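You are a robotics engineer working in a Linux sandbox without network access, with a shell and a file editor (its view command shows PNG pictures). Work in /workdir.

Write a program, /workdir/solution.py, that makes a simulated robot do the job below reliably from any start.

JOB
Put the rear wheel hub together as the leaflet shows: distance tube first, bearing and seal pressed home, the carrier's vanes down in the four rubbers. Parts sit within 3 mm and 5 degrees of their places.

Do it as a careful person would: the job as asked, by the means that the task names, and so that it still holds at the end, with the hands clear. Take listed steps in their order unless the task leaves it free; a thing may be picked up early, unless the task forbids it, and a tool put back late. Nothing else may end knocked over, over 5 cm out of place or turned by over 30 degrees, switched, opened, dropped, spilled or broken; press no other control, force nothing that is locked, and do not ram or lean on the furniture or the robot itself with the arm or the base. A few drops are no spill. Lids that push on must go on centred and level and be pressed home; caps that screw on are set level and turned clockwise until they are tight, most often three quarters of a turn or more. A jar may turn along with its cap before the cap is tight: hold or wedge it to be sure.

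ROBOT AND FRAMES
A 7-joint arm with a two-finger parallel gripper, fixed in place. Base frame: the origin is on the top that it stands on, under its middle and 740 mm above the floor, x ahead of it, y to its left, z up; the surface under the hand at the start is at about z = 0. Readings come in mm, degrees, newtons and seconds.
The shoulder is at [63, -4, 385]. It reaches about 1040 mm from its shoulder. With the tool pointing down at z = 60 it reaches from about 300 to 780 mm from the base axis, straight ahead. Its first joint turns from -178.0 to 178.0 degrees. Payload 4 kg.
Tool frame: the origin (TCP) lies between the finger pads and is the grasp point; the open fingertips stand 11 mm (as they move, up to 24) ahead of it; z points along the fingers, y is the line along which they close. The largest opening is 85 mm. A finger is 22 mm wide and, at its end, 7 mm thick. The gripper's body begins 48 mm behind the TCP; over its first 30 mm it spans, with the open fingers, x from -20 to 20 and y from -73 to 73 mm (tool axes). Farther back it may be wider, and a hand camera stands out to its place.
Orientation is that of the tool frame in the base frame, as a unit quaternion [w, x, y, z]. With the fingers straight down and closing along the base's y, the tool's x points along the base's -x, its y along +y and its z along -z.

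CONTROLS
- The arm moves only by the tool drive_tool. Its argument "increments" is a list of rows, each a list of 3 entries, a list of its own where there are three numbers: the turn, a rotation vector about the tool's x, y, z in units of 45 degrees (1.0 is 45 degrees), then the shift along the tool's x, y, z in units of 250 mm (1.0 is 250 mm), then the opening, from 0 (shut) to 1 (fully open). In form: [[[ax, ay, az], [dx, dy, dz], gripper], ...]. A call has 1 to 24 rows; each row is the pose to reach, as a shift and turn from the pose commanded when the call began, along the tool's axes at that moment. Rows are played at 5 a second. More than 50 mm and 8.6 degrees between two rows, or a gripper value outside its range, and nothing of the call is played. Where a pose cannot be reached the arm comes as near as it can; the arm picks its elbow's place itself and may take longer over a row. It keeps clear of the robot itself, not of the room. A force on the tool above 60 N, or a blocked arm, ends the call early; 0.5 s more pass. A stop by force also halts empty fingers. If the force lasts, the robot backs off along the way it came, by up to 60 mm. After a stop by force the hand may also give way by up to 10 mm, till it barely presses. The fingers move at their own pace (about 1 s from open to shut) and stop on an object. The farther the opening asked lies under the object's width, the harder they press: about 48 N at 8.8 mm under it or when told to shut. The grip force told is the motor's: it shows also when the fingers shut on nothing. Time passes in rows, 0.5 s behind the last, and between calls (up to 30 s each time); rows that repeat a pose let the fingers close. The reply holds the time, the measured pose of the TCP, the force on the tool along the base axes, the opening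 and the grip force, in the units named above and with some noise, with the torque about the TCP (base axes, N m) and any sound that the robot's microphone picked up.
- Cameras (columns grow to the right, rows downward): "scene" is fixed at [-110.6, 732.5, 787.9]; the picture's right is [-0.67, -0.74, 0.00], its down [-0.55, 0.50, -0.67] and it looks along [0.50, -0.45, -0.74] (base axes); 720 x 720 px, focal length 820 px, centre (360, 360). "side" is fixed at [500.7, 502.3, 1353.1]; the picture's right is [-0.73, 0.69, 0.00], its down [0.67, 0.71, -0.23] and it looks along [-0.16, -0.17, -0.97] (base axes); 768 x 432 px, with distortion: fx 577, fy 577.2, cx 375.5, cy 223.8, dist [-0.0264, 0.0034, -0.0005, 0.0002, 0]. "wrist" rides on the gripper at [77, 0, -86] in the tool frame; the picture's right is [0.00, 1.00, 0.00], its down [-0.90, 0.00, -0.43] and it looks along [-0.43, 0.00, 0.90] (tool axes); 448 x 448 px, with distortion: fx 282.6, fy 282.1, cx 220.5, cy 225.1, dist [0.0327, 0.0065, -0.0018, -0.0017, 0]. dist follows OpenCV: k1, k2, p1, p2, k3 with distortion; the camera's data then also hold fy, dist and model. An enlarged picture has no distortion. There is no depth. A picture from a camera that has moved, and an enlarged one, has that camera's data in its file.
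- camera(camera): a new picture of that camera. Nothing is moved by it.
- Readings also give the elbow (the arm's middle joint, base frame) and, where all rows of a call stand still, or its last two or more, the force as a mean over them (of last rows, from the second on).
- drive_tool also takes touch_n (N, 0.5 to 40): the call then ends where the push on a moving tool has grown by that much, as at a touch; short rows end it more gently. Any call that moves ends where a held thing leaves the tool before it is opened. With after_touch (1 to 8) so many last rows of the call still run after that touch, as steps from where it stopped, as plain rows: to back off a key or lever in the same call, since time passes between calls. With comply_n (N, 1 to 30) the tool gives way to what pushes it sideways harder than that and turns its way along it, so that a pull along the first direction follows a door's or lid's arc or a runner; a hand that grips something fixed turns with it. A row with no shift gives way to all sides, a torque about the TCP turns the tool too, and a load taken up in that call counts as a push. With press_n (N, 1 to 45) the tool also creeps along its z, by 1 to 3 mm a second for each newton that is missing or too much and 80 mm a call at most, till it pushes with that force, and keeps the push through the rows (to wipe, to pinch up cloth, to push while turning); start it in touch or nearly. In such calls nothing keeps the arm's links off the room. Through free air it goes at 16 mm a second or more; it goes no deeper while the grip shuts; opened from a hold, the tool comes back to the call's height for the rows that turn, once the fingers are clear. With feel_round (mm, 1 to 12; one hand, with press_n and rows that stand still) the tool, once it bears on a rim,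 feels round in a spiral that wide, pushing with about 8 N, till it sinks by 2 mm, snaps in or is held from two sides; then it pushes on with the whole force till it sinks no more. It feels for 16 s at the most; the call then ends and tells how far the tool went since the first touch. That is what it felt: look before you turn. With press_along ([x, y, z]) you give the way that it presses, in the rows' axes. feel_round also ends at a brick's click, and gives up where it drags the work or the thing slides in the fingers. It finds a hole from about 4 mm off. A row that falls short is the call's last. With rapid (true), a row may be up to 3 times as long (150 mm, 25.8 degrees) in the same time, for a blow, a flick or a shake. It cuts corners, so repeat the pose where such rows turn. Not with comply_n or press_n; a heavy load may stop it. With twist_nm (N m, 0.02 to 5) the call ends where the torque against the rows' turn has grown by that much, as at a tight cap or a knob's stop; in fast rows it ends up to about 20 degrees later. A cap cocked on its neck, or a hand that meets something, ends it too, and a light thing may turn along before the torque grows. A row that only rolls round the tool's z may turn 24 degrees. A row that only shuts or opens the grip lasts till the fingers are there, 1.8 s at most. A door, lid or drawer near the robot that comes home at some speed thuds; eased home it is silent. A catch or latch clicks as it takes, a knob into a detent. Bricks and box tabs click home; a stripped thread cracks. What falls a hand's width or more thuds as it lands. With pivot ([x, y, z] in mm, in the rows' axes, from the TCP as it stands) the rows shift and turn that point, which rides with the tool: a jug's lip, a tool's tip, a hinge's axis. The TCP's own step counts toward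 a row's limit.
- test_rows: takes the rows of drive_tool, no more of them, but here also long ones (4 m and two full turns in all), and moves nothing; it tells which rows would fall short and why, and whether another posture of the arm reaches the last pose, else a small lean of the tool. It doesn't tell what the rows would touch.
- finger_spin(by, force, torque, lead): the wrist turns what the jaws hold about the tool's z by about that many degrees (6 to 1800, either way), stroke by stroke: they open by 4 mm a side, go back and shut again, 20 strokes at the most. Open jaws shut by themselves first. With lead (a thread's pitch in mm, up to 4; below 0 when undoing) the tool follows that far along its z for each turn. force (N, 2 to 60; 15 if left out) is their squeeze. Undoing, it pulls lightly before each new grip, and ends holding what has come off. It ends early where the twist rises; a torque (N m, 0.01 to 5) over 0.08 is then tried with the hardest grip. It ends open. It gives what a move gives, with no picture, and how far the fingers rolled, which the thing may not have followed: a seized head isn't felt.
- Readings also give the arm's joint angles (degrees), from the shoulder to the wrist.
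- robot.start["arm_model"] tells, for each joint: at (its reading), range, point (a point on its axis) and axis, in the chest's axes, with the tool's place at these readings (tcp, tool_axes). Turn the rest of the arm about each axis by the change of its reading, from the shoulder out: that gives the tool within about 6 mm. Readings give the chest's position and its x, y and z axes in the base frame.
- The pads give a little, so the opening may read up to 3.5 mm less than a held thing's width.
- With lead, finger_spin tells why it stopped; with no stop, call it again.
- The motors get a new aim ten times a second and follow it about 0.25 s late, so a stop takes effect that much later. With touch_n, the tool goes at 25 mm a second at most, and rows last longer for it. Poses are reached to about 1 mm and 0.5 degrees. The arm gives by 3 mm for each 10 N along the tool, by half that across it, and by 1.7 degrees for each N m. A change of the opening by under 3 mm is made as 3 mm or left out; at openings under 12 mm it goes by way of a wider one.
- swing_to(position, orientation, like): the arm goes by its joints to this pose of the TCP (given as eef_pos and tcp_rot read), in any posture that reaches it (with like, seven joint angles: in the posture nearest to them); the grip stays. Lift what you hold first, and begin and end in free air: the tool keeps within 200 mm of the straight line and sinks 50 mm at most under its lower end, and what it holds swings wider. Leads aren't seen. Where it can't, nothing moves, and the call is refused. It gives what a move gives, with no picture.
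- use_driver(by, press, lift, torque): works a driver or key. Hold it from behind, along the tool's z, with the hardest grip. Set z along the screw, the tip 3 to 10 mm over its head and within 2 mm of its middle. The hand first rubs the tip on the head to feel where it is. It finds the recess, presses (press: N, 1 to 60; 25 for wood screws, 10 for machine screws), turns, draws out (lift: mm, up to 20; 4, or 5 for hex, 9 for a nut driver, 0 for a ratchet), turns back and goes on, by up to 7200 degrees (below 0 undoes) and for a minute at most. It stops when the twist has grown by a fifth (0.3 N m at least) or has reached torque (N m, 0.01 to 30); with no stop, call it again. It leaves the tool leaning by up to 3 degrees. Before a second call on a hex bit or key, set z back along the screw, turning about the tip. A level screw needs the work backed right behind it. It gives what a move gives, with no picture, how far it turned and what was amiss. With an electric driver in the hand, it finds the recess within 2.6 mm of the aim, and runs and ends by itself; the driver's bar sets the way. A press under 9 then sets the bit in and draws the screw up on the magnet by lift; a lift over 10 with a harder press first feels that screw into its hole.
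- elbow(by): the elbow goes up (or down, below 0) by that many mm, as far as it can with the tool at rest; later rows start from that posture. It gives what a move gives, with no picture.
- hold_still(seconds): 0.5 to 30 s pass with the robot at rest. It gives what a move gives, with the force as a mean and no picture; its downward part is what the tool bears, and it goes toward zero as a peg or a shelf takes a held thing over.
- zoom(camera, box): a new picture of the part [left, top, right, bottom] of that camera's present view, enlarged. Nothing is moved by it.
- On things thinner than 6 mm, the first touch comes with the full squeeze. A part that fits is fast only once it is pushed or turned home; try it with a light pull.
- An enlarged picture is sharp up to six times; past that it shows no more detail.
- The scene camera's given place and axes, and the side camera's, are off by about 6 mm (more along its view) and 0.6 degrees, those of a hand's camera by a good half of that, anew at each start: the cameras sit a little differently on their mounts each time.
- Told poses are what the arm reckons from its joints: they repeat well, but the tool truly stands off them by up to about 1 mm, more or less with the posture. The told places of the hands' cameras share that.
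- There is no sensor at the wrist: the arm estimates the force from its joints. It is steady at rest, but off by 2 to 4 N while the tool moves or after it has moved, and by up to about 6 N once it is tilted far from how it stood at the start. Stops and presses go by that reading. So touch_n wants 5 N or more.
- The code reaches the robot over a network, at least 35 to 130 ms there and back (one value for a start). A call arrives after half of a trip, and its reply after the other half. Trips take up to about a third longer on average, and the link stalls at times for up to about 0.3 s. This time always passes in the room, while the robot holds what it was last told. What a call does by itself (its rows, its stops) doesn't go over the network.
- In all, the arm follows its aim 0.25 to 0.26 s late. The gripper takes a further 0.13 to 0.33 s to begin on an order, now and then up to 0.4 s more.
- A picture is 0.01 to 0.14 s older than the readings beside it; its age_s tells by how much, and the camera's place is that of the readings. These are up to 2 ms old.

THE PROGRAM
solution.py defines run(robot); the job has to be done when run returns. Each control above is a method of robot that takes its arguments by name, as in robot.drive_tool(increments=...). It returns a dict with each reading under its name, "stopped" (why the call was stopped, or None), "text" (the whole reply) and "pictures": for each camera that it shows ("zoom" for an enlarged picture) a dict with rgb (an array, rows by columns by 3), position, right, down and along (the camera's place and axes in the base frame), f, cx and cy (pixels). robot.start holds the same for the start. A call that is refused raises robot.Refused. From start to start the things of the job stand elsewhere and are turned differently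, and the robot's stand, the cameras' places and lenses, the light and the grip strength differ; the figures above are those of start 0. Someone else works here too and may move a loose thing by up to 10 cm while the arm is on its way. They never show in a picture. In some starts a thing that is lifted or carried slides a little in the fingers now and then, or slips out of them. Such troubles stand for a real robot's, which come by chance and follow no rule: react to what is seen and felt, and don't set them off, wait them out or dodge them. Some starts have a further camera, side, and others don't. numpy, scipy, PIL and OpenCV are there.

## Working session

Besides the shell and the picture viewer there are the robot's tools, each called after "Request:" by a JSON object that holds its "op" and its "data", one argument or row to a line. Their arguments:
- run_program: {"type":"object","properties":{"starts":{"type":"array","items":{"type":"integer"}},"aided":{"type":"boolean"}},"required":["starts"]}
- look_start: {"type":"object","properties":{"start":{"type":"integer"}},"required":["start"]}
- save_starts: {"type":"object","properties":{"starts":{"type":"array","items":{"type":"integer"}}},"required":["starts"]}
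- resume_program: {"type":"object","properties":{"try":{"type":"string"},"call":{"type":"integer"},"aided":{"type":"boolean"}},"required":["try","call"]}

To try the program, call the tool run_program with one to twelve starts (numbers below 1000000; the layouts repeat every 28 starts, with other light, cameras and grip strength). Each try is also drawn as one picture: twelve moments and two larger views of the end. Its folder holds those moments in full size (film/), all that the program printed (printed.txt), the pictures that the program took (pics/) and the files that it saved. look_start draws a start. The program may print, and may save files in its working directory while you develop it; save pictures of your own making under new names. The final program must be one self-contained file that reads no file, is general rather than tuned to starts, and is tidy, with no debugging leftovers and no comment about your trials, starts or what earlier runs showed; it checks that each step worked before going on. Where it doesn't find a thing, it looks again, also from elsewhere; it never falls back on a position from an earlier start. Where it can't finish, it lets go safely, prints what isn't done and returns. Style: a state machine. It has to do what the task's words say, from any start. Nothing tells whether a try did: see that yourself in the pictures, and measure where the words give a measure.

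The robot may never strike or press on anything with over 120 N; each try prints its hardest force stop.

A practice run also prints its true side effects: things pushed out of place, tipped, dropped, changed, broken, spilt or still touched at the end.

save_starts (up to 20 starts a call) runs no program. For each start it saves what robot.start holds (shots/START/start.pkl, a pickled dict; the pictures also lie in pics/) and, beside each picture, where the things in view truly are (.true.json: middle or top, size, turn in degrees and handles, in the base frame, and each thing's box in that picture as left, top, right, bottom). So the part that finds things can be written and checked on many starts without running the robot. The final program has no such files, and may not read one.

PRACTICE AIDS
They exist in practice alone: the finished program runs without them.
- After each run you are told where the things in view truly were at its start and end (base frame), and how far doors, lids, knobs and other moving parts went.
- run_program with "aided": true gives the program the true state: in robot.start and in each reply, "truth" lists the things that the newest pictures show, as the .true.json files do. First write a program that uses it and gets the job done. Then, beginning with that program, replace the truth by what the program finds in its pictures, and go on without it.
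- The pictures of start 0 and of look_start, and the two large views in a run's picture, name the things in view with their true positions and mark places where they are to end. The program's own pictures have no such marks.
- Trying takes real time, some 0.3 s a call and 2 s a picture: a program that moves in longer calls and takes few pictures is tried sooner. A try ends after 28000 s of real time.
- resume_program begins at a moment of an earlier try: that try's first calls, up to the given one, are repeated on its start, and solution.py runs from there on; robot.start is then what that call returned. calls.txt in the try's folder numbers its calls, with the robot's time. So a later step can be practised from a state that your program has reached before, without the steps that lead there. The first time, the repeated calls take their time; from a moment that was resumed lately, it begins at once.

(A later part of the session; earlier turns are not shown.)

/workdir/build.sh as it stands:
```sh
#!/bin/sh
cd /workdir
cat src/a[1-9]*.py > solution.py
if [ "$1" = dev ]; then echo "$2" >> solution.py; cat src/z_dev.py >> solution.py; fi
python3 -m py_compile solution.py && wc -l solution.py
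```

Request:
{"op": "run_program", "data": {
  "starts": [222,223,224,225,226,227,228,229,230,231,232,233]
}}

```text
start 222: the program ran to its end; ended at 637 s after 462 calls; force stops 0; side effects: none; picture: runs/068_start222/film.png
truly, at the start (base frame, mm): rear wheel hub middle [266.0, 458.0, 39.0], turned 81.0 degrees; long distance tube middle [244.0, 592.0, 28.0], turned -131.0 degrees; sprocket carrier middle [266.0, 697.0, 27.0], turned 2.0 degrees; gold axle collar middle [266.0, 334.0, 13.0], turned -77.0 degrees; black damper rubber middle [351.0, 251.0, 14.0], turned 75.0 degrees; black damper rubber middle [145.0, 276.0, 14.0], turned -152.0 degrees; black damper rubber middle [383.0, 97.0, 14.0], turned 2.0 degrees; black damper rubber middle [256.0, 221.0, 14.0], turned 63.0 degrees; wheel bearing middle [390.0, 365.0, 6.0], turned 95.0 degrees; brown dust seal middle [411.0, 543.0, 5.0], turned -81.0 degrees; leaflet middle [-51.0, 562.0, 133.0], turned 91.0 degrees
truly, at the end (base frame, mm): rear wheel hub middle [266.0, 458.0, 39.0], turned 81.0 degrees; long distance tube middle [266.0, 457.0, 42.0], turned -97.0 degrees; sprocket carrier middle [266.0, 459.0, 93.0], turned -10.0 degrees; gold axle collar middle [266.0, 459.0, 123.0], turned -70.0 degrees; black damper rubber middle [273.0, 498.0, 72.0], turned 80.0 degrees; black damper rubber middle [227.0, 465.0, 72.0], turned 171.0 degrees; black damper rubber middle [260.0, 419.0, 72.0], turned -99.0 degrees; black damper rubber middle [306.0, 452.0, 72.0], turned -9.0 degrees; wheel bearing middle [266.0, 458.0, 76.0], turned 117.0 degrees; brown dust seal middle [266.0, 459.0, 120.0], turned -83.0 degrees; leaflet middle [-51.0, 562.0, 133.0], turned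 91.0 degrees
The distance tube is in its place.
The bearing is in its place.
The rubber is in its place.
The rubber is in its place.
The rubber is in its place.
The rubber is in its place.
The sprocket carrier is in its place.
The dust seal is in its place.
The collar is in its place.
The hub is put together.

start 223: the program ran to its end; ended at 455 s after 281 calls; force stops 0; side effects: none; picture: runs/068_start223/film.png
truly, at the start (base frame, mm): rear wheel hub middle [482.0, 148.0, 39.0], turned 44.0 degrees; long distance tube middle [627.0, 154.0, 28.0], turned 72.0 degrees; sprocket carrier middle [570.0, 355.0, 27.0], turned -40.0 degrees; gold axle collar middle [401.0, 266.0, 13.0], turned -38.0 degrees; black damper rubber middle [324.0, 184.0, 14.0], turned -9.0 degrees; black damper rubber middle [592.0, 76.0, 14.0], turned 93.0 degrees; black damper rubber middle [412.0, -136.0, 14.0], turned 105.0 degrees; black damper rubber middle [289.0, -192.0, 14.0], turned 150.0 degrees; wheel bearing middle [674.0, 476.0, 6.0], turned -90.0 degrees; brown dust seal middle [807.0, 324.0, 5.0], turned 102.0 degrees
truly, at the end (base frame, mm): rear wheel hub middle [482.0, 148.0, 39.0], turned 44.0 degrees; long distance tube middle [482.0, 148.0, 42.0], turned 66.0 degrees; sprocket carrier middle [570.0, 355.0, 27.0], turned -40.0 degrees; gold axle collar middle [401.0, 266.0, 13.0], turned -38.0 degrees; black damper rubber middle [324.0, 184.0, 14.0], turned -9.0 degrees; black damper rubber middle [592.0, 76.0, 14.0], turned 93.0 degrees; black damper rubber middle [412.0, -136.0, 14.0], turned 105.0 degrees; black damper rubber middle [289.0, -192.0, 14.0], turned 150.0 degrees; wheel bearing middle [682.0, 232.0, 6.0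], turned -111.0 degrees; brown dust seal middle [807.0, 324.0, 5.0], turned 102.0 degrees; pulley sleeve middle [39.0, -322.0, 21.0], turned 45.0 degrees; white guide shoe middle [83.0, -265.0, 9.0], turned 156.0 degrees; white guide shoe middle [117.0, -228.0, 9.0], turned 147.0 degrees; white guide shoe middle [153.0, -195.0, 9.0], turned 135.0 degrees; ramp plate middle [-14.0, -212.0, 8.0], turned 45.0 degrees; black flange nut middle [81.0, -138.0, 7.0], turned 45.0 degrees
The distance tube is in its place.
Setback in carry: it is not in the fingers.
Setback in press_home: the fingers do not feel it in its seat.
Setback in carry: it is not in the fingers.
Setback in press_home: the fingers do not feel it in its seat.
Setback in take: it is not in the fingers.
Setback in press_home: the fingers do not feel it in its seat.
Setback in take: it is not in the fingers.
Setback in press_home: the fingers do not feel it in its seat.
Setback in take: it is not in the fingers.
Not done: bearing, rubber, rubber, rubber, rubber, sprocket carrier, dust seal, collar.

start 224: the program ran to its end; ended at 618 s after 454 calls; force stops 0; side effects: none; picture: runs/068_start224/film.png
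truly, at the start (base frame, mm): rear wheel hub middle [299.0, 231.0, 39.0], turned -96.0 degrees; long distance tube middle [144.0, 176.0, 28.0], turned 48.0 degrees; sprocket carrier middle [112.0, 306.0, 27.0], turned 6.0 degrees; gold axle collar middle [577.0, 142.0, 13.0], turned -50.0 degrees; black damper rubber middle [367.0, 379.0, 14.0], turned -15.0 degrees; black damper rubber middle [294.0, 82.0, 14.0], turned 77.0 degrees; black damper rubber middle [492.0, 261.0, 14.0], turned -90.0 degrees; black damper rubber middle [549.0, 347.0, 14.0], turned 28.0 degrees; wheel bearing middle [432.0, 354.0, 6.0], turned 5.0 degrees; brown dust seal middle [259.0, 386.0, 5.0], turned -133.0 degrees; leaflet middle [360.0, -87.0, 133.0], turned -180.0 degrees; white guide shoe middle [830.0, 246.0, 9.0], turned -90.0 degrees; black flange nut middle [840.0, 155.0, 7.0], turned 180.0 degrees; white guide shoe middle [880.0, 246.0, 9.0], turned -90.0 degrees
truly, at the end (base frame, mm): rear wheel hub middle [299.0, 231.0, 39.0], turned -96.0 degrees; long distance tube middle [299.0, 230.0, 42.0], turned 96.0 degrees; sprocket carrier middle [299.0, 231.0, 93.0], turned -7.0 degrees; gold axle collar middle [299.0, 231.0, 123.0], turned -27.0 degrees; black damper rubber middle [295.0, 191.0, 72.0], turned -95.0 degrees; black damper rubber middle [259.0, 236.0, 72.0], turned 173.0 degrees; black damper rubber middle [339.0, 227.0, 72.0], turned -6.0 degrees; black damper rubber middle [304.0, 271.0, 72.0], turned 83.0 degrees; wheel bearing middle [299.0, 231.0, 76.0], turned 29.0 degrees; brown dust seal middle [299.0, 231.0, 120.0], turned -152.0 degrees; leaflet middle [360.0, -87.0, 133.0], turned -180.0 degrees
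The distance tube is in its place.
The bearing is in its place.
The rubber is in its place.
The rubber is in its place.
The rubber is in its place.
The rubber is in its place.
The sprocket carrier is in its place.
The dust seal is in its place.
The collar is in its place.
The hub is put together.

start 225: the program ran to its end; ended at 690 s after 512 calls; force stops 0; side effects: none; picture: runs/068_start225/film.png
truly, at the start (base frame, mm): rear wheel hub middle [422.0, -293.0, 39.0], turned -27.0 degrees; long distance tube middle [435.0, -433.0, 28.0], turned 104.0 degrees; sprocket carrier middle [785.0, -186.0, 27.0], turned -19.0 degrees; gold axle collar middle [608.0, -374.0, 13.0], turned -145.0 degrees; black damper rubber middle [410.0, -149.0, 14.0], turned 108.0 degrees; black damper rubber middle [134.0, -193.0, 14.0], turned -30.0 degrees; black damper rubber middle [253.0, -200.0, 14.0], turned -63.0 degrees; black damper rubber middle [209.0, -322.0, 14.0], turned 136.0 degrees; wheel bearing middle [571.0, -243.0, 6.0], turned 91.0 degrees; brown dust seal middle [705.0, -329.0, 5.0], turned -29.0 degrees; leaflet middle [407.0, 53.0, 133.0], turned 1.0 degrees
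truly, at the end (base frame, mm): rear wheel hub middle [422.0, -293.0, 39.0], turned -27.0 degrees; long distance tube middle [422.0, -293.0, 42.0], turned 99.0 degrees; sprocket carrier middle [423.0, -294.0, 93.0], turned -28.0 degrees; gold axle collar middle [423.0, -294.0, 123.0], turned -158.0 degrees; black damper rubber middle [441.0, -258.0, 72.0], turned 62.0 degrees; black damper rubber middle [458.0, -312.0, 72.0], turned -28.0 degrees; black damper rubber middle [404.0, -330.0, 72.0], turned -117.0 degrees; black damper rubber middle [386.0, -275.0, 72.0], turned 153.0 degrees; wheel bearing middle [422.0, -293.0, 76.0], turned 78.0 degrees; brown dust seal middle [423.0, -294.0, 120.0], turned 6.0 degrees; leaflet middle [407.0, 53.0, 133.0], turned 1.0 degrees
The distance tube is in its place.
The bearing is in its place.
Setback in approach: it is no longer where it was.
The rubber is in its place.
The rubber is in its place.
The rubber is in its place.
The rubber is in its place.
The sprocket carrier is in its place.
The dust seal is in its place.
The collar is in its place.
The hub is put together.

start 226: the program ran to its end; ended at 732 s after 513 calls; force stops 0; side effects: none; picture: runs/068_start226/film.png
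truly, at the start (base frame, mm): rear wheel hub middle [443.0, 166.0, 39.0], turned 165.0 degrees; long distance tube middle [728.0, 206.0, 28.0], turned 126.0 degrees; sprocket carrier middle [627.0, 332.0, 27.0], turned -170.0 degrees; gold axle collar middle [529.0, -44.0, 13.0], turned 54.0 degrees; black damper rubber middle [383.0, -52.0, 14.0], turned -2.0 degrees; black damper rubber middle [296.0, -172.0, 14.0], turned -144.0 degrees; black damper rubber middle [467.0, -86.0, 14.0], turned -42.0 degrees; black damper rubber middle [291.0, 61.0, 14.0], turned 135.0 degrees; wheel bearing middle [618.0, 84.0, 6.0], turned 108.0 degrees; brown dust seal middle [802.0, 257.0, 5.0], turned 47.0 degrees; leaflet middle [242.0, 348.0, 133.0], turned 53.0 degrees
truly, at the end (base frame, mm): rear wheel hub middle [443.0, 166.0, 39.0], turned 165.0 degrees; long distance tube middle [443.0, 166.0, 42.0], turned 139.0 degrees; sprocket carrier middle [443.0, 166.0, 93.0], turned 165.0 degrees; gold axle collar middle [443.0, 166.0, 123.0], turned 69.0 degrees; black damper rubber middle [453.0, 206.0, 72.0], turned 75.0 degrees; black damper rubber middle [404.0, 177.0, 72.0], turned 166.0 degrees; black damper rubber middle [433.0, 127.0, 72.0], turned -104.0 degrees; black damper rubber middle [482.0, 156.0, 72.0], turned -14.0 degrees; wheel bearing middle [443.0, 166.0, 76.0], turned 123.0 degrees; brown dust seal middle [443.0, 166.0, 120.0], turned 52.0 degrees; leaflet middle [242.0, 348.0, 133.0], turned 53.0 degrees
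The distance tube is in its place.
The bearing is in its place.
The rubber is in its place.
Setback in approach: it is no longer where it was.
The rubber is in its place.
The rubber is in its place.
The rubber is in its place.
The sprocket carrier is in its place.
The dust seal is in its place.
The collar is in its place.
The hub is put together.

start 227: the program ran to its end; ended at 755 s after 565 calls; force stops 0; side effects: none; picture: runs/068_start227/film.png
truly, at the start (base frame, mm): rear wheel hub middle [482.0, 200.0, 39.0], turned -172.0 degrees; long distance tube middle [335.0, 317.0, 28.0], turned 41.0 degrees; sprocket carrier middle [191.0, 208.0, 27.0], turned -9.0 degrees; gold axle collar middle [45.0, 328.0, 13.0], turned 167.0 degrees; black damper rubber middle [645.0, 155.0, 14.0], turned 104.0 degrees; black damper rubber middle [394.0, 370.0, 14.0], turned 162.0 degrees; black damper rubber middle [335.0, 172.0, 14.0], turned 24.0 degrees; black damper rubber middle [484.0, 376.0, 14.0], turned 16.0 degrees; wheel bearing middle [298.0, 395.0, 6.0], turned -95.0 degrees; brown dust seal middle [44.0, 239.0, 5.0], turned -171.0 degrees; leaflet middle [392.0, -73.0, 133.0], turned -175.0 degrees
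truly, at the end (base frame, mm): rear wheel hub middle [483.0, 200.0, 39.0], turned -172.0 degrees; long distance tube middle [482.0, 200.0, 42.0], turned 14.0 degrees; sprocket carrier middle [483.0, 200.0, 93.0], turned 8.0 degrees; gold axle collar middle [483.0, 200.0, 123.0], turned 98.0 degrees; black damper rubber middle [443.0, 195.0, 72.0], turned -172.0 degrees; black damper rubber middle [477.0, 240.0, 72.0], turned 98.0 degrees; black damper rubber middle [523.0, 206.0, 72.0], turned 9.0 degrees; black damper rubber middle [489.0, 160.0, 72.0], turned -82.0 degrees; wheel bearing middle [483.0, 200.0, 76.0], turned -136.0 degrees; brown dust seal middle [483.0, 200.0, 120.0], turned 114.0 degrees; leaflet middle [392.0, -73.0, 133.0], turned -175.0 degrees
The distance tube is in its place.
The bearing is in its place.
The rubber is in its place.
Setback in carry: it is not in the fingers.
The rubber is in its place.
The rubber is in its place.
The rubber is in its place.
The sprocket carrier is in its place.
The dust seal is in its place.
The collar is in its place.
The hub is put together.

start 228: the program ran to its end; ended at 808 s after 560 calls; force stops 0; side effects: none; picture: runs/068_start228/film.png
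truly, at the start (base frame, mm): rear wheel hub middle [426.0, -270.0, 39.0], turned -172.0 degrees; long distance tube middle [725.0, -388.0, 28.0], turned -180.0 degrees; sprocket carrier middle [665.0, -177.0, 27.0], turned -37.0 degrees; gold axle collar middle [80.0, -192.0, 13.0], turned -5.0 degrees; black damper rubber middle [252.0, -243.0, 14.0], turned -72.0 degrees; black damper rubber middle [369.0, -417.0, 14.0], turned -85.0 degrees; black damper rubber middle [100.0, -258.0, 14.0], turned 71.0 degrees; black damper rubber middle [347.0, -117.0, 14.0], turned 164.0 degrees; wheel bearing middle [508.0, -415.0, 6.0], turned 61.0 degrees; brown dust seal middle [575.0, -389.0, 5.0], turned -11.0 degrees; leaflet middle [457.0, 76.0, 133.0], turned -10.0 degrees
truly, at the end (base frame, mm): rear wheel hub middle [426.0, -270.0, 39.0], turned -172.0 degrees; long distance tube middle [426.0, -270.0, 42.0], turned 180.0 degrees; sprocket carrier middle [426.0, -270.0, 93.0], turned -82.0 degrees; gold axle collar middle [427.0, -270.0, 123.0], turned 47.0 degrees; black damper rubber middle [387.0, -276.0, 72.0], turned -172.0 degrees; black damper rubber middle [421.0, -230.0, 72.0], turned 98.0 degrees; black damper rubber middle [467.0, -264.0, 72.0], turned 8.0 degrees; black damper rubber middle [432.0, -310.0, 72.0], turned -82.0 degrees; wheel bearing middle [426.0, -270.0, 76.0], turned 68.0 degrees; brown dust seal middle [426.0, -270.0, 120.0], turned -16.0 degrees; leaflet middle [457.0, 76.0, 133.0], turned -10.0 degrees
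The distance tube is in its place.
The bearing is in its place.
The rubber is in its place.
Setback in park: it is not in the fingers.
The rubber is in its place.
The rubber is in its place.
The rubber is in its place.
The sprocket carrier is in its place.
The dust seal is in its place.
The collar is in its place.
The hub is put together.

start 229: the program ran to its end; ended at 954 s after 663 calls; force stops 0; side effects: none; picture: runs/068_start229/film.png
truly, at the start (base frame, mm): rear wheel hub middle [416.0, -252.0, 39.0], turned 10.0 degrees; long distance tube middle [507.0, -418.0, 28.0], turned -135.0 degrees; sprocket carrier middle [628.0, -259.0, 27.0], turned 70.0 degrees; gold axle collar middle [335.0, -386.0, 13.0], turned -41.0 degrees; black damper rubber middle [240.0, -214.0, 14.0], turned 67.0 degrees; black damper rubber middle [179.0, -391.0, 14.0], turned 86.0 degrees; black damper rubber middle [505.0, -106.0, 14.0], turned 98.0 degrees; black damper rubber middle [372.0, -92.0, 14.0], turned 165.0 degrees; wheel bearing middle [577.0, -398.0, 6.0], turned 40.0 degrees; brown dust seal middle [795.0, -399.0, 5.0], turned -123.0 degrees
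truly, at the end (base frame, mm): rear wheel hub middle [455.0, -339.0, 39.0], turned 12.0 degrees; long distance tube middle [454.0, -340.0, 42.0], turned -118.0 degrees; sprocket carrier middle [455.0, -340.0, 93.0], turned 12.0 degrees; gold axle collar middle [454.0, -340.0, 123.0], turned -74.0 degrees; black damper rubber middle [447.0, -300.0, 72.0], turned 102.0 degrees; black damper rubber middle [415.0, -348.0, 72.0], turned -168.0 degrees; black damper rubber middle [495.0, -331.0, 72.0], turned 11.0 degrees; black damper rubber middle [464.0, -379.0, 72.0], turned -77.0 degrees; wheel bearing middle [455.0, -339.0, 76.0], turned 34.0 degrees; brown dust seal middle [455.0, -340.0, 120.0], turned -130.0 degrees; leaflet middle [422.0, 85.0, 133.0], turned -4.0 degrees
Setback in calibrate: the hub is not where it was.
The distance tube is in its place.
Setback in carry: it is not in the fingers.
The bearing is in its place.
The rubber is in its place.
The rubber is in its place.
Setback in carry: it is not in the fingers.
Setback in carry: it is not in the fingers.
The rubber is in its place.
The rubber is in its place.
The sprocket carrier is in its place.
The dust seal is in its place.
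The collar is in its place.
The hub is put together.

start 230: the program ran to its end; ended at 690 s after 472 calls; force stops 0; side effects: none; picture: runs/068_start230/film.png
truly, at the start (base frame, mm): rear wheel hub middle [452.0, 167.0, 39.0], turned 35.0 degrees; long distance tube middle [643.0, 165.0, 28.0], turned -109.0 degrees; sprocket carrier middle [612.0, 392.0, 27.0], turned -42.0 degrees; gold axle collar middle [295.0, -172.0, 13.0], turned 97.0 degrees; black damper rubber middle [310.0, 48.0, 14.0], turned -157.0 degrees; black damper rubber middle [427.0, -104.0, 14.0], turned -172.0 degrees; black damper rubber middle [468.0, -38.0, 14.0], turned 43.0 degrees; black damper rubber middle [343.0, -124.0, 14.0], turned 43.0 degrees; wheel bearing middle [630.0, 236.0, 6.0], turned -16.0 degrees; brown dust seal middle [601.0, 128.0, 5.0], turned 135.0 degrees; leaflet middle [235.0, 303.0, 133.0], turned 57.0 degrees
truly, at the end (base frame, mm): rear wheel hub middle [452.0, 167.0, 39.0], turned 35.0 degrees; long distance tube middle [452.0, 167.0, 42.0], turned -100.0 degrees; sprocket carrier middle [453.0, 168.0, 93.0], turned -56.0 degrees; gold axle collar middle [453.0, 168.0, 123.0], turned 147.0 degrees; black damper rubber middle [430.0, 201.0, 72.0], turned 124.0 degrees; black damper rubber middle [476.0, 134.0, 72.0], turned -55.0 degrees; black damper rubber middle [420.0, 145.0, 72.0], turned -145.0 degrees; black damper rubber middle [486.0, 190.0, 72.0], turned 34.0 degrees; wheel bearing middle [452.0, 167.0, 76.0], turned -12.0 degrees; brown dust seal middle [453.0, 168.0, 120.0], turned 139.0 degrees; leaflet middle [235.0, 303.0, 133.0], turned 57.0 degrees
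The distance tube is in its place.
The bearing is in its place.
The rubber is in its place.
The rubber is in its place.
Setback in approach: it is no longer where it was.
The rubber is in its place.
The rubber is in its place.
The sprocket carrier is in its place.
The dust seal is in its place.
The collar is in its place.
The hub is put together.

start 231: the program ran to its end; ended at 672 s after 509 calls; force stops 0; side effects: none; picture: runs/068_start231/film.png
truly, at the start (base frame, mm): rear wheel hub middle [460.0, 113.0, 39.0], turned 144.0 degrees; long distance tube middle [586.0, 192.0, 28.0], turned 124.0 degrees; sprocket carrier middle [705.0, 407.0, 27.0], turned 78.0 degrees; gold axle collar middle [499.0, -36.0, 13.0], turned -25.0 degrees; black damper rubber middle [376.0, 211.0, 14.0], turned -56.0 degrees; black damper rubber middle [381.0, -132.0, 14.0], turned 129.0 degrees; black damper rubber middle [585.0, 70.0, 14.0], turned 139.0 degrees; black damper rubber middle [311.0, 7.0, 14.0], turned -49.0 degrees; wheel bearing middle [596.0, 312.0, 6.0], turned 32.0 degrees; brown dust seal middle [504.0, 322.0, 5.0], turned -60.0 degrees
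truly, at the end (base frame, mm): rear wheel hub middle [460.0, 113.0, 39.0], turned 144.0 degrees; long distance tube middle [459.0, 113.0, 42.0], turned 115.0 degrees; sprocket carrier middle [460.0, 113.0, 93.0], turned 54.0 degrees; gold axle collar middle [459.0, 113.0, 123.0], turned -15.0 degrees; black damper rubber middle [436.0, 81.0, 72.0], turned -126.0 degrees; black damper rubber middle [484.0, 146.0, 72.0], turned 53.0 degrees; black damper rubber middle [428.0, 137.0, 72.0], turned 144.0 degrees; black damper rubber middle [493.0, 90.0, 72.0], turned -36.0 degrees; wheel bearing middle [460.0, 113.0, 76.0], turned 40.0 degrees; brown dust seal middle [460.0, 113.0, 120.0], turned -83.0 degrees; leaflet middle [265.0, 370.0, 133.0], turned 48.0 degrees
The distance tube is in its place.
The bearing is in its place.
The rubber is in its place.
Setback in approach: it is no longer where it was.
The rubber is in its place.
The rubber is in its place.
The rubber is in its place.
Setback in carry: it is not in the fingers.
The sprocket carrier is in its place.
The dust seal is in its place.
The collar is in its place.
The hub is put together.

start 232: the program ran to its end; ended at 616 s after 471 calls; force stops 0; side effects: none; picture: runs/068_start232/film.png
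truly, at the start (base frame, mm): rear wheel hub middle [509.0, 175.0, 39.0], turned 45.0 degrees; long distance tube middle [486.0, 21.0, 28.0], turned -31.0 degrees; sprocket carrier middle [626.0, 379.0, 27.0], turned -69.0 degrees; gold axle collar middle [585.0, -4.0, 13.0], turned 84.0 degrees; black damper rubber middle [363.0, 135.0, 14.0], turned -124.0 degrees; black damper rubber middle [325.0, -112.0, 14.0], turned -7.0 degrees; black damper rubber middle [401.0, -3.0, 14.0], turned -142.0 degrees; black damper rubber middle [313.0, 60.0, 14.0], turned -33.0 degrees; wheel bearing middle [608.0, 56.0, 6.0], turned 32.0 degrees; brown dust seal middle [677.0, 146.0, 5.0], turned 172.0 degrees
truly, at the end (base frame, mm): rear wheel hub middle [509.0, 175.0, 39.0], turned 45.0 degrees; long distance tube middle [509.0, 175.0, 42.0], turned -22.0 degrees; sprocket carrier middle [509.0, 175.0, 93.0], turned -45.0 degrees; gold axle collar middle [510.0, 175.0, 123.0], turned 95.0 degrees; black damper rubber middle [481.0, 203.0, 72.0], turned 135.0 degrees; black damper rubber middle [538.0, 203.0, 72.0], turned 44.0 degrees; black damper rubber middle [538.0, 146.0, 72.0], turned -45.0 degrees; black damper rubber middle [481.0, 146.0, 72.0], turned -135.0 degrees; wheel bearing middle [509.0, 175.0, 76.0], turned 17.0 degrees; brown dust seal middle [509.0, 175.0, 120.0], turned 165.0 degrees; leaflet middle [306.0, 390.0, 133.0], turned 21.0 degrees
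The distance tube is in its place.
The bearing is in its place.
The rubber is in its place.
The rubber is in its place.
The rubber is in its place.
The rubber is in its place.
Setback in carry: it is not in the fingers.
The sprocket carrier is in its place.
The dust seal is in its place.
The collar is in its place.
The hub is put together.

start 233: the program ran to its end; ended at 619 s after 438 calls; force stops 0; side effects: none; picture: runs/068_start233/film.png
truly, at the start (base frame, mm): rear wheel hub middle [448.0, -272.0, 39.0], turned 4.0 degrees; long distance tube middle [538.0, -399.0, 28.0], turned 141.0 degrees; sprocket carrier middle [660.0, -207.0, 27.0], turned 132.0 degrees; gold axle collar middle [165.0, -230.0, 13.0], turned 68.0 degrees; black damper rubber middle [269.0, -149.0, 14.0], turned 63.0 degrees; black damper rubber middle [265.0, -285.0, 14.0], turned 171.0 degrees; black damper rubber middle [174.0, -299.0, 14.0], turned -57.0 degrees; black damper rubber middle [468.0, -135.0, 14.0], turned 63.0 degrees; wheel bearing middle [759.0, -372.0, 6.0], turned -20.0 degrees; brown dust seal middle [657.0, -375.0, 5.0], turned -116.0 degrees; leaflet middle [454.0, 41.0, 133.0], turned -10.0 degrees
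truly, at the end (base frame, mm): rear wheel hub middle [448.0, -272.0, 39.0], turned 4.0 degrees; long distance tube middle [448.0, -272.0, 42.0], turned 146.0 degrees; sprocket carrier middle [449.0, -273.0, 93.0], turned 94.0 degrees; gold axle collar middle [449.0, -273.0, 123.0], turned 87.0 degrees; black damper rubber middle [446.0, -232.0, 72.0], turned 94.0 degrees; black damper rubber middle [452.0, -313.0, 72.0], turned -85.0 degrees; black damper rubber middle [408.0, -276.0, 72.0], turned -175.0 degrees; black damper rubber middle [489.0, -270.0, 72.0], turned 4.0 degrees; wheel bearing middle [448.0, -272.0, 76.0], turned -27.0 degrees; brown dust seal middle [449.0, -273.0, 120.0], turned -146.0 degrees; leaflet middle [454.0, 41.0, 133.0], turned -10.0 degrees
The distance tube is in its place.
The bearing is in its place.
The rubber is in its place.
The rubber is in its place.
The rubber is in its place.
The rubber is in its place.
The sprocket carrier is in its place.
The dust seal is in its place.
The collar is in its place.
The hub is put together.
```

View /workdir/runs/068_start223/film.png

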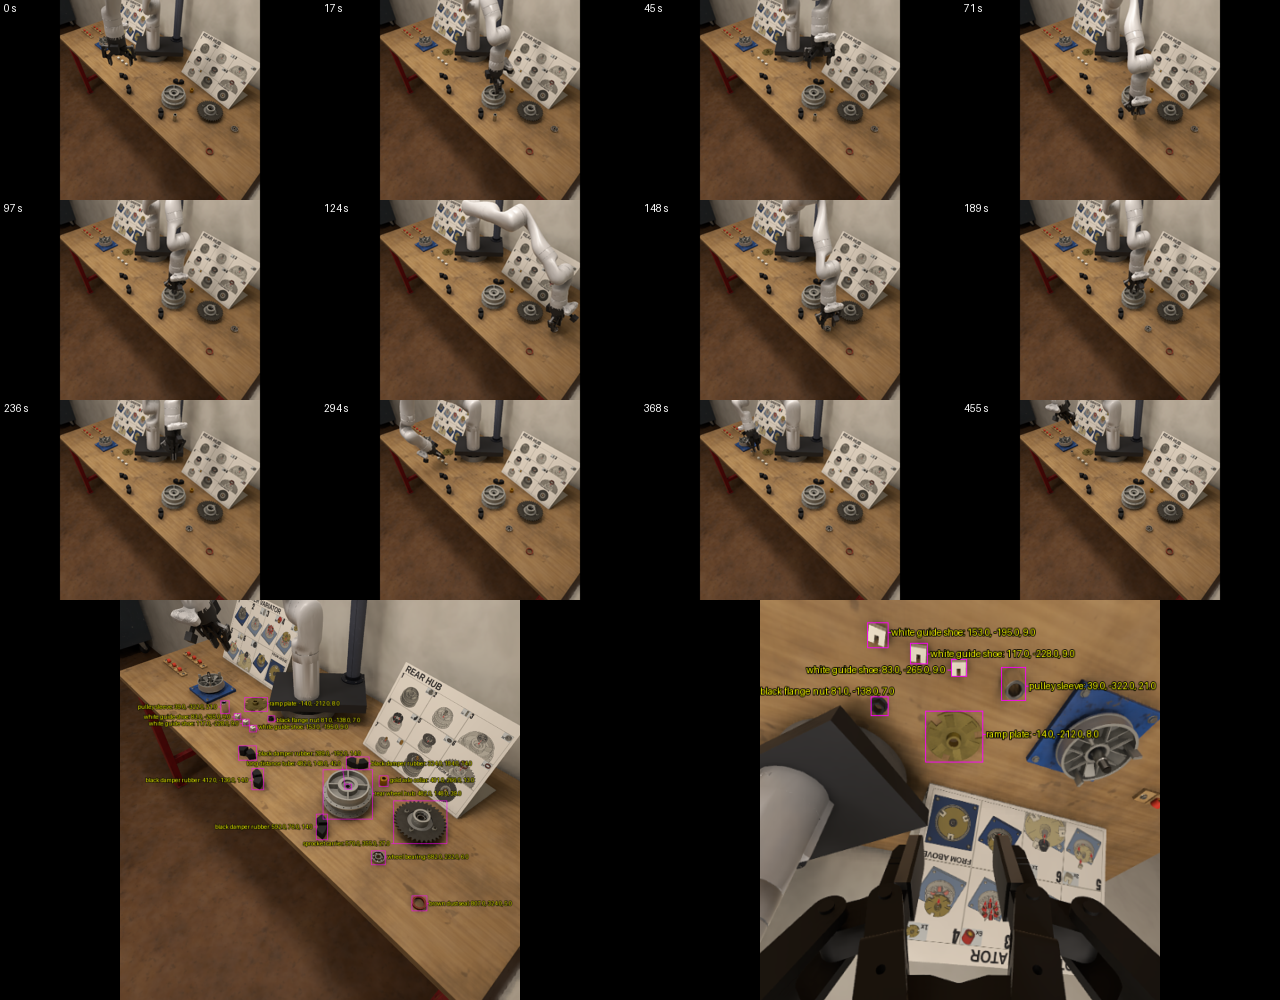

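```bash
cd /workdir; cat runs/068_start223/calls.txt | awk '{printf "%s:%s:%s ", $1,$2,substr($4,1,5)}'; echo; ls runs/068_start223/pics | tr '\n' ' '; cat src/a3_parts.py
```

```text
1:0.1:camer 2:0.2:camer 3:0.3:zoom 4:0.4:zoom 5:6.1:drive 6:7.3:drive 7:7.4:zoom 8:8.6:drive 9:10.1:drive 10:10.2:zoom 11:12.3:drive 12:12.4:zoom 13:16.2:drive 14:17.3:elbow 15:17.4:zoom 16:19.4:drive 17:20.6:elbow 18:20.7:zoom 19:26.6:drive 20:28.5:elbow 21:28.6:zoom 22:30.5:drive 23:30.6:zoom 24:35.0:drive 25:35.2:zoom 26:38.9:drive 27:40.1:drive 28:41.0:elbow 29:41.1:zoom 30:42.7:drive 31:43.9:elbow 32:44.0:zoom 33:45.4:zoom 34:45.6:zoom 35:47.3:zoom 36:48.5:zoom 37:50.3:zoom 38:54.2:drive 39:54.4:zoom 40:54.9:zoom 41:57.2:drive 42:58.1:elbow 43:58.1:zoom 44:60.1:drive 45:62.1:drive 46:62.2:zoom 47:63.2:drive 48:64.2:drive 49:65.6:drive 50:65.7:zoom 51:66.8:drive 52:68.4:drive 53:70.2:drive 54:71.4:drive 55:73.6:drive 56:73.7:zoom 57:75.9:drive 58:77.1:drive 59:78.1:drive 60:78.2:zoom 61:79.6:drive 62:85.0:drive 63:86.5:drive 64:88.0:drive 65:89.2:drive 66:90.8:drive 67:91.7:drive 68:94.5:drive 69:97.1:drive 70:98.3:drive 71:101.1:drive 72:102.6:drive 73:102.7:zoom 74:105.2:drive 75:105.4:zoom 76:105.9:zoom 77:108.0:drive 78:108.1:zoom 79:110.6:drive 80:110.7:zoom 81:112.5:drive 82:112.7:zoom 83:116.8:drive 84:118.8:drive 85:118.9:zoom 86:120.0:drive 87:121.0:drive 88:124.4:drive 89:124.5:zoom 90:125.6:drive 91:126.6:drive 92:127.7:drive 93:128.7:drive 94:130.3:drive 95:132.5:drive 96:133.7:drive 97:136.3:drive 98:138.7:drive 99:140.3:drive 100:144.9:drive 101:146.7:drive 102:147.9:drive 103:151.3:drive 104:153.7:drive 105:153.8:zoom 106:156.9:drive 107:157.0:zoom 108:157.6:zoom 109:159.3:drive 110:159.4:zoom 111:161.0:drive 112:163.0:drive 113:163.1:zoom 114:164.2:drive 115:167.6:drive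 116:167.7:zoom 117:168.8:drive 118:170.3:drive 119:172.2:drive 120:173.4:drive 121:174.6:drive 122:175.8:drive 123:177.2:drive 124:180.0:drive 125:182.5:drive 126:182.6:zoom 127:184.7:drive 128:185.7:drive 129:188.5:drive 130:189.7:drive 131:191.1:drive 132:193.9:drive 133:195.1:drive 134:195.2:zoom 135:197.3:drive 136:197.4:zoom 137:198.9:zoom 138:199.1:zoom 139:201.0:zoom 140:201.5:zoom 141:202.7:zoom 142:203.4:zoom 143:205.1:zoom 144:205.7:zoom 145:207.3:zoom 146:210.3:drive 147:210.4:zoom 148:211.0:zoom 149:212.7:drive 150:212.8:zoom 151:214.4:drive 152:216.4:drive 153:216.5:zoom 154:217.6:drive 155:220.9:drive 156:221.1:zoom 157:222.1:drive 158:223.7:drive 159:225.5:drive 160:226.7:drive 161:228.3:drive 162:229.5:drive 163:230.9:drive 164:233.5:drive 165:236.0:drive 166:236.2:zoom 167:238.1:drive 168:239.1:drive 169:241.9:drive 170:243.1:drive 171:244.7:drive 172:247.5:drive 173:248.8:drive 174:248.9:zoom 175:253.7:drive 176:253.8:zoom 177:254.8:zoom 178:255.9:zoom 179:261.3:drive 180:261.4:zoom 181:264.7:drive 182:264.8:zoom 183:266.6:drive 184:267.5:elbow 185:267.6:zoom 186:273.2:drive 187:276.0:drive 188:276.1:zoom 189:278.9:drive 190:279.1:zoom 191:284.4:drive 192:285.9:elbow 193:287.9:drive 194:288.9:drive 195:291.1:drive 196:292.1:drive 197:293.1:drive 198:294.1:drive 199:295.3:drive 200:297.9:drive 201:299.9:drive 202:301.1:drive 203:302.7:drive 204:306.3:drive 205:310.7:drive 206:310.8:zoom 207:312.8:drive 208:313.8:drive 209:314.8:drive 210:317.6:drive 211:318.8:drive 212:320.4:drive 213:323.2:drive 214:324.4:drive 215:324.5:zoom 216:329.7:drive 217:329.8:zoom 218:330.7:zoom 219:336.9:drive 220:337.6:drive 221:337.8:zoom 222:340.7:drive 223:340.8:zoom 224:343.0:drive 225:343.1:zoom 226:348.7:drive 227:352.7:drive 228:354.1:elbow 229:354.2:zoom 230:357.8:drive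 231:357.9:zoom 232:364.3:drive 233:365.7:drive 234:367.7:drive 235:368.9:elbow 236:369.9:drive 237:372.1:drive 238:373.1:drive 239:375.7:drive 240:377.5:drive 241:378.7:drive 242:380.1:drive 243:383.7:drive 244:389.2:drive 245:390.6:drive 246:390.7:zoom 247:392.7:drive 248:393.7:drive 249:396.5:drive 250:397.7:drive 251:399.3:drive 252:402.1:drive 253:403.3:drive 254:403.4:zoom 255:408.8:drive 256:408.9:zoom 257:409.8:zoom 258:415.9:drive 259:416.7:drive 260:417.6:elbow 261:417.7:zoom 262:419.9:drive 263:420.8:elbow 264:420.9:zoom 265:422.6:drive 266:422.6:zoom 267:427.5:drive 268:427.6:zoom 269:431.0:drive 270:431.1:zoom 271:437.3:drive 272:439.3:drive 273:440.2:elbow 274:441.2:drive 275:443.4:drive 276:444.4:drive 277:447.0:drive 278:449.2:drive 279:450.8:drive 280:452.0:drive 281:455.4:drive 
000_scene.json 000_scene.png 000_side.json 000_side.png 000_wrist.json 000_wrist.png 001_scene.json 001_scene.png 002_wrist.json 002_wrist.png 003_zoom.json 003_zoom.png 004_zoom.json 004_zoom.png 008_zoom.json 008_zoom.png 011_zoom.json 011_zoom.png 014_zoom.json 014_zoom.png 018_zoom.json 018_zoom.png 021_zoom.json 021_zoom.png 025_zoom.json 025_zoom.png 027_zoom.json 027_zoom.png 030_zoom.json 030_zoom.png 035_zoom.json 035_zoom.png 038_zoom.json 038_zoom.png 039_zoom.json 039_zoom.png 041_zoom.json 041_zoom.png 042_zoom.json 042_zoom.png 043_zoom.json 043_zoom.png 044_zoom.json 044_zoom.png 047_zoom.json 047_zoom.png 048_zoom.json 048_zoom.png 051_zoom.json 051_zoom.png 055_zoom.json 055_zoom.png 060_zoom.json 060_zoom.png 067_zoom.json 067_zoom.png 072_zoom.json 072_zoom.png 089_zoom.json 089_zoom.png 091_zoom.json 091_zoom.png 092_zoom.json 092_zoom.png 095_zoom.json 095_zoom.png 097_zoom.json 097_zoom.png 099_zoom.json 099_zoom.png 103_zoom.json 103_zoom.png 108_zoom.json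 108_zoom.png 127_zoom.json 127_zoom.png 130_zoom.json 130_zoom.png 131_zoom.json 131_zoom.png 133_zoom.json 133_zoom.png 136_zoom.json 136_zoom.png 140_zoom.json 140_zoom.png 151_zoom.json 151_zoom.png 160_zoom.json 160_zoom.png 162_zoom.json 162_zoom.png 163_zoom.json 163_zoom.png 165_zoom.json 165_zoom.png 166_zoom.json 166_zoom.png 167_zoom.json 167_zoom.png 168_zoom.json 168_zoom.png 169_zoom.json 169_zoom.png 170_zoom.json 170_zoom.png 171_zoom.json 171_zoom.png 172_zoom.json 172_zoom.png 175_zoom.json 175_zoom.png 176_zoom.json 176_zoom.png 178_zoom.json 178_zoom.png 181_zoom.json 181_zoom.png 184_zoom.json 184_zoom.png 196_zoom.json 196_zoom.png 205_zoom.json 205_zoom.png 207_zoom.json 207_zoom.png 208_zoom.json 208_zoom.png 209_zoom.json 209_zoom.png 211_zoom.json 211_zoom.png 214_zoom.json 214_zoom.png 217_zoom.json 217_zoom.png 220_zoom.json 220_zoom.png 223_zoom.json 223_zoom.png 241_zoom.json 241_zoom.png 250_zoom.json 250_zoom.png 253_zoom.json 253_zoom.png 254_zoom.json 254_zoom.png 257_zoom.json 257_zoom.png 259_zoom.json 259_zoom.png 261_zoom.json 261_zoom.png 266_zoom.json 266_zoom.png 268_zoom.json 268_zoom.png 285_zoom.json 285_zoom.png 293_zoom.json 293_zoom.png 295_zoom.json 295_zoom.png 296_zoom.json 296_zoom.png 301_zoom.json 301_zoom.png 304_zoom.json 304_zoom.png 306_zoom.json 306_zoom.png 308_zoom.json 308_zoom.png 310_zoom.json 310_zoom.png # ---------------------------------------------------------------- the parts

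@dataclass(frozen=True)
class Part:
    name: str
    height: float
    radius: float
    colour: str
    rings: tuple = ()       # its round edges, as (radius, z)
    face: tuple = (0, 0)    # the radii between which the colour shows from above
    sure: float = 0.55      # the score above which a fit to its edges is trusted
    home: float = 0.0       # the height of its top in the finished hub
    entry: float = 0.0      # the height of the rim that its foot goes through
    clearance: float = 0.8  # between that rim and the fingertips, when it is let go
    width: float = 0.0      # the gripper's opening on it
    depth: float = 0.0      # how far below its top the fingertips take it
    most_pitch: float = 0.0  # the tool's steepest pitch with which it can be put in
    pushes: tuple = (8, 20)  # the forces up to which it is lowered in the fingers
    press_opening: float = 0.0
    press_forces: tuple = (10,)
    snaps: bool = False
    tips: tuple = ()        # the turns about its y axis in which it can lie when fallen

    @property
    def sided(self):
        return 180 in self.tips


HUB = Part("hub", 78, 73, "grey", face=(57, 66), home=78,
           rings=((19.7, 0), (28.97, 0), (57.35, 0), (61.7, 0),
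                  (18.7, -1), (29.95, -1), (56.35, -1), (62.55, -1)))
TUBE = Part("distance tube", 55, 10, "grey", face=(6.6, 9.2),
            rings=((6.4, 0), (9.25, 0), (10.1, -0.9)),
            home=69.5, entry=78, clearance=2.8, width=20, depth=9, most_pitch=50, tips=(90,))
BEARING = Part("bearing", 12, 18.5, "grey", face=(15.7, 18), sure=0.45,
               rings=((6.45, 0), (8.85, 0), (15.6, 0), (17.9, 0)),
               home=82, entry=78, width=36.7, depth=7, most_pitch=10,
               press_opening=24, press_forces=(30, 45, 54), snaps=True, tips=(90, 180))
RUBBER = Part("rubber", 28, 38, "black",
              home=86, entry=78, width=25.3, depth=11, most_pitch=10,
              pushes=(24, 36), press_forces=(28, 42), tips=(90, 180, 270))
CARRIER = Part("sprocket carrier", 54, 73, "grey", face=(19, 64),
               rings=((18.65, 0), (23.55, 0), (17.6, -1), (34.9, -20)),
               home=120, entry=86, width=48, depth=13, most_pitch=28,
               pushes=(14, 26), press_opening=34, press_forces=(25, 42))
SEAL = Part("dust seal", 9, 17.5, "red", face=(13, 17.2),
            rings=((13.7, 0), (14.9, 0), (15.8, 0), (17.5, -1), (12.45, -1)),
            home=124.3, entry=120, width=9.9, depth=5.5, most_pitch=0,
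            press_opening=22, press_forces=(30, 45, 54), snaps=True, tips=(90, 180))
COLLAR = Part("collar", 25, 12.4, "gold", face=(6.8, 11.8),
              rings=((6.45, 0), (11.5, 0), (12.3, -0.9)),
              home=135.3, entry=124.3, width=24.8, depth=9, most_pitch=50,
              pushes=(6,), press_forces=(15, 30), tips=(90,))
CAPPED_HUB = replace(CARRIER, name="hub with its carrier", height=CARRIER.home)
LEAFLET_ORDER = (TUBE, BEARING, RUBBER, RUBBER, RUBBER, RUBBER, CARRIER, SEAL, COLLAR)

SPROCKET_HEIGHT = 98.0      # of its top in the finished hub
NUT_HEIGHT = 104.4          # of the nuts' tops on it
SHIELD_RADIUS = 12.2        # the middle of the orange shield on the bearing's back
SEAL_SQUASHED = 21          # the opening that holds the seal from outside
POCKET_RADIUS = 40.2        # from the hub's axis to a seated rubber's origin
RUBBER_WAIST = 2.0          # from a rubber's origin out to the middle of the grip
RUBBER_LENGTH = 73.0
LOBE_MIDDLE = 20.0          # from a rubber's origin along its length
RUBBER_SQUASH = 0.955       # its width in the grip, as a share of its free width
LOBE_SIDE = [(-8.7, 4.9), (15.4, 4.9), (13.3, 16.2), (8.5, 27.1), (1.4, 37), (-15.4, 20.3)]
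LOBE_END = [(-7.8, 6), (14.1, 5.6), (12.1, 15.9), (7.65, 26.4), (1.6, 35), (-13.5, 19.8)]
LOBE = np.array([(x, y, z) for polygon, z in (
    (LOBE_END, -28), (LOBE_SIDE, -25.8), (LOBE_SIDE, -2.2), (LOBE_END, 0)) for x, y in polygon])
RUBBER_BODIES = (LOBE, LOBE * [1, -1, 1], box_corners((-6.3, 11.9), (-6, 6), (-28, -24.7)))

# An outline is an array of points on a part's edges, each with a second point just beside it.


def ring_outline(radius, z, middle=(0, 0)):
    angles = np.linspace(0, 360, int(30 + 1.2 * radius), endpoint=False)
    return radius * np.stack([unit(angles), unit(angles + 1)], axis=1) + [*middle, z]


def line_outline(start, end):
    parts = np.linspace(0.12, 0.88, int(np.linalg.norm(np.subtract(end, start)) / 1.6) + 2)
    return start + (parts[:, None, None] + [[0], [0.01]]) * np.subtract(end, start)


def fourfold(outline, first=0.0):
    return np.concatenate([apply(upright([0, 0, 0], first + 90 * k), outline) for k in range(4)])


RIBS = fourfold(np.concatenate([line_outline([31, y, z], [56, y, z]) for y, z in (
    (1.6, 0), (-1.6, 0), (2.5, -0.9), (-2.5, -0.9))]), 45)
HEXAGON = [46, 0, -16.6] + 6.25 * unit(np.arange(30.0, 391, 60))
NUTS = fourfold(np.concatenate([ring_outline(3.95, -15.6, (46, 0)),
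                                *map(line_outline, HEXAGON, HEXAGON[1:])]))


def hulls_of(view, bodies, pose):
    return [cv2.convexHull(view.project(apply(pose, body)).astype(np.float32)) for body in bodies]


def rings_of(part):
    return np.concatenate([ring_outline(*ring) for ring in part.rings])


def outline_of(part, view, pose):
    """The edges to look for: a standing round part's rings, or else the silhouette."""
    if part.rings and stands(pose):
        return rings_of(part)
    bodies = bodies_of(part)
    hulls, kept = hulls_of(view, bodies, pose), []
    for body, own in zip(bodies[:2], hulls):
        pixels = view.project(apply(pose, body)).astype(np.float32)
        corners = body[cv2.convexHull(pixels, returnPoints=False).ravel()]
        edge = np.concatenate([line_outline(a, b) for a, b in zip(corners, np.roll(corners, 1, 0))])
        kept += [pair for pair, pixel in zip(edge, view.project(apply(pose, edge[:, 0])))
                 if all(cv2.pointPolygonTest(hull, pixel.tolist(), True) < -1
                        for hull in hulls if hull is not own)]
    return np.array(kept)


def flank_of(part, view, pose):
    """The two sides of a plain cylinder and the near arc of its foot."""
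    towards = heading(apply(inverse(pose), view.eye[:3, 3]))
    foot = ring_outline(part.radius - 0.3, 0.4 - part.height)
    sides = [line_outline(rim - [0, 0, 1], rim - [0, 0, part.height])
             for rim in part.radius * unit(towards + np.array([-84.0, 84.0]))]
    return np.concatenate([foot[foot[:, 0] @ unit(towards) > 0.2 * part.radius], *sides])


def bodies_of(part):
    """Convex point sets that make up a part."""
    if part is RUBBER:
        return RUBBER_BODIES
    layers = [(part.radius, 0, -part.height)]
    if part is HUB:
        layers = [(63, 8, -29), (part.radius, -27, -part.height)]
    elif part.rings == CARRIER.rings:
        layers = [(25, 0, -20), (part.radius, -20, -part.height)]
    circle = unit(np.arange(0, 360, 15))
    return [np.concatenate([radius * circle + [0, 0, z] for z in ends]) for radius, *ends in layers]


def patches_of(part):
    """Sets of bodies that may show in a fallen part's colour; bare steel mirrors the bench."""
    if part.colour != "grey":
        return [bodies_of(part)]
    size = [part.radius, part.radius, part.height - 1]
    return [[box_corners((-0.8, -0.5), (-half, half), (-1, 0)) * size - [0, 0, 0.5]]
            for half in (0.5, 0.65, 0.8)]


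def stands(pose):
    return pose[2, 2] > 0.5


def middle_of(part, pose):
    return apply(pose, [0, 0, -part.height / 2])


def to_rest(part, pose, place):
    """The shift that sets a part down on the bench with its middle over a place."""
    lowest = apply(pose, np.concatenate(bodies_of(part)))[:, 2].min()
    return np.array([*(place - middle_of(part, pose))[:2], -lowest])


def tips_needed(part, pose):
    """The quarter turns that it takes to stand a part the right way up."""
    return round(1 - (pose[2, 2] if part.sided else abs(pose[2, 2])))
```

```bash
cd /workdir && ./build.sh dev "STOP=2"
```

```text
2181 solution.py
```

Request:
{"op": "run_program", "data": {
  "starts": [223],
  "aided": true
}}

```text
start 223: the program ran to its end; ended at 209 s after 145 calls; force stops 0; side effects: none; picture: runs/069_start223/film.png
truly, at the start (base frame, mm): rear wheel hub middle [482.0, 148.0, 39.0], turned 44.0 degrees; long distance tube middle [627.0, 154.0, 28.0], turned 72.0 degrees; sprocket carrier middle [570.0, 355.0, 27.0], turned -40.0 degrees; gold axle collar middle [401.0, 266.0, 13.0], turned -38.0 degrees; black damper rubber middle [324.0, 184.0, 14.0], turned -9.0 degrees; black damper rubber middle [592.0, 76.0, 14.0], turned 93.0 degrees; black damper rubber middle [412.0, -136.0, 14.0], turned 105.0 degrees; black damper rubber middle [289.0, -192.0, 14.0], turned 150.0 degrees; wheel bearing middle [674.0, 476.0, 6.0], turned -90.0 degrees; brown dust seal middle [807.0, 324.0, 5.0], turned 102.0 degrees
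truly, at the end (base frame, mm): rear wheel hub middle [482.0, 148.0, 39.0], turned 44.0 degrees; long distance tube middle [482.0, 148.0, 42.0], turned 69.0 degrees; sprocket carrier middle [570.0, 355.0, 27.0], turned -40.0 degrees; gold axle collar middle [401.0, 266.0, 13.0], turned -38.0 degrees; black damper rubber middle [324.0, 184.0, 14.0], turned -9.0 degrees; black damper rubber middle [592.0, 76.0, 14.0], turned 93.0 degrees; black damper rubber middle [412.0, -136.0, 14.0], turned 105.0 degrees; black damper rubber middle [289.0, -192.0, 14.0], turned 150.0 degrees; wheel bearing middle [482.0, 148.0, 76.0], turned -115.0 degrees; brown dust seal middle [807.0, 324.0, 5.0], turned 102.0 degrees; leaflet middle [314.0, 415.0, 133.0], turned 39.0 degrees
Not done: rubber, rubber, rubber, rubber, sprocket carrier, dust seal, collar.
clock 209 calls 145 pics 43 real 193
```

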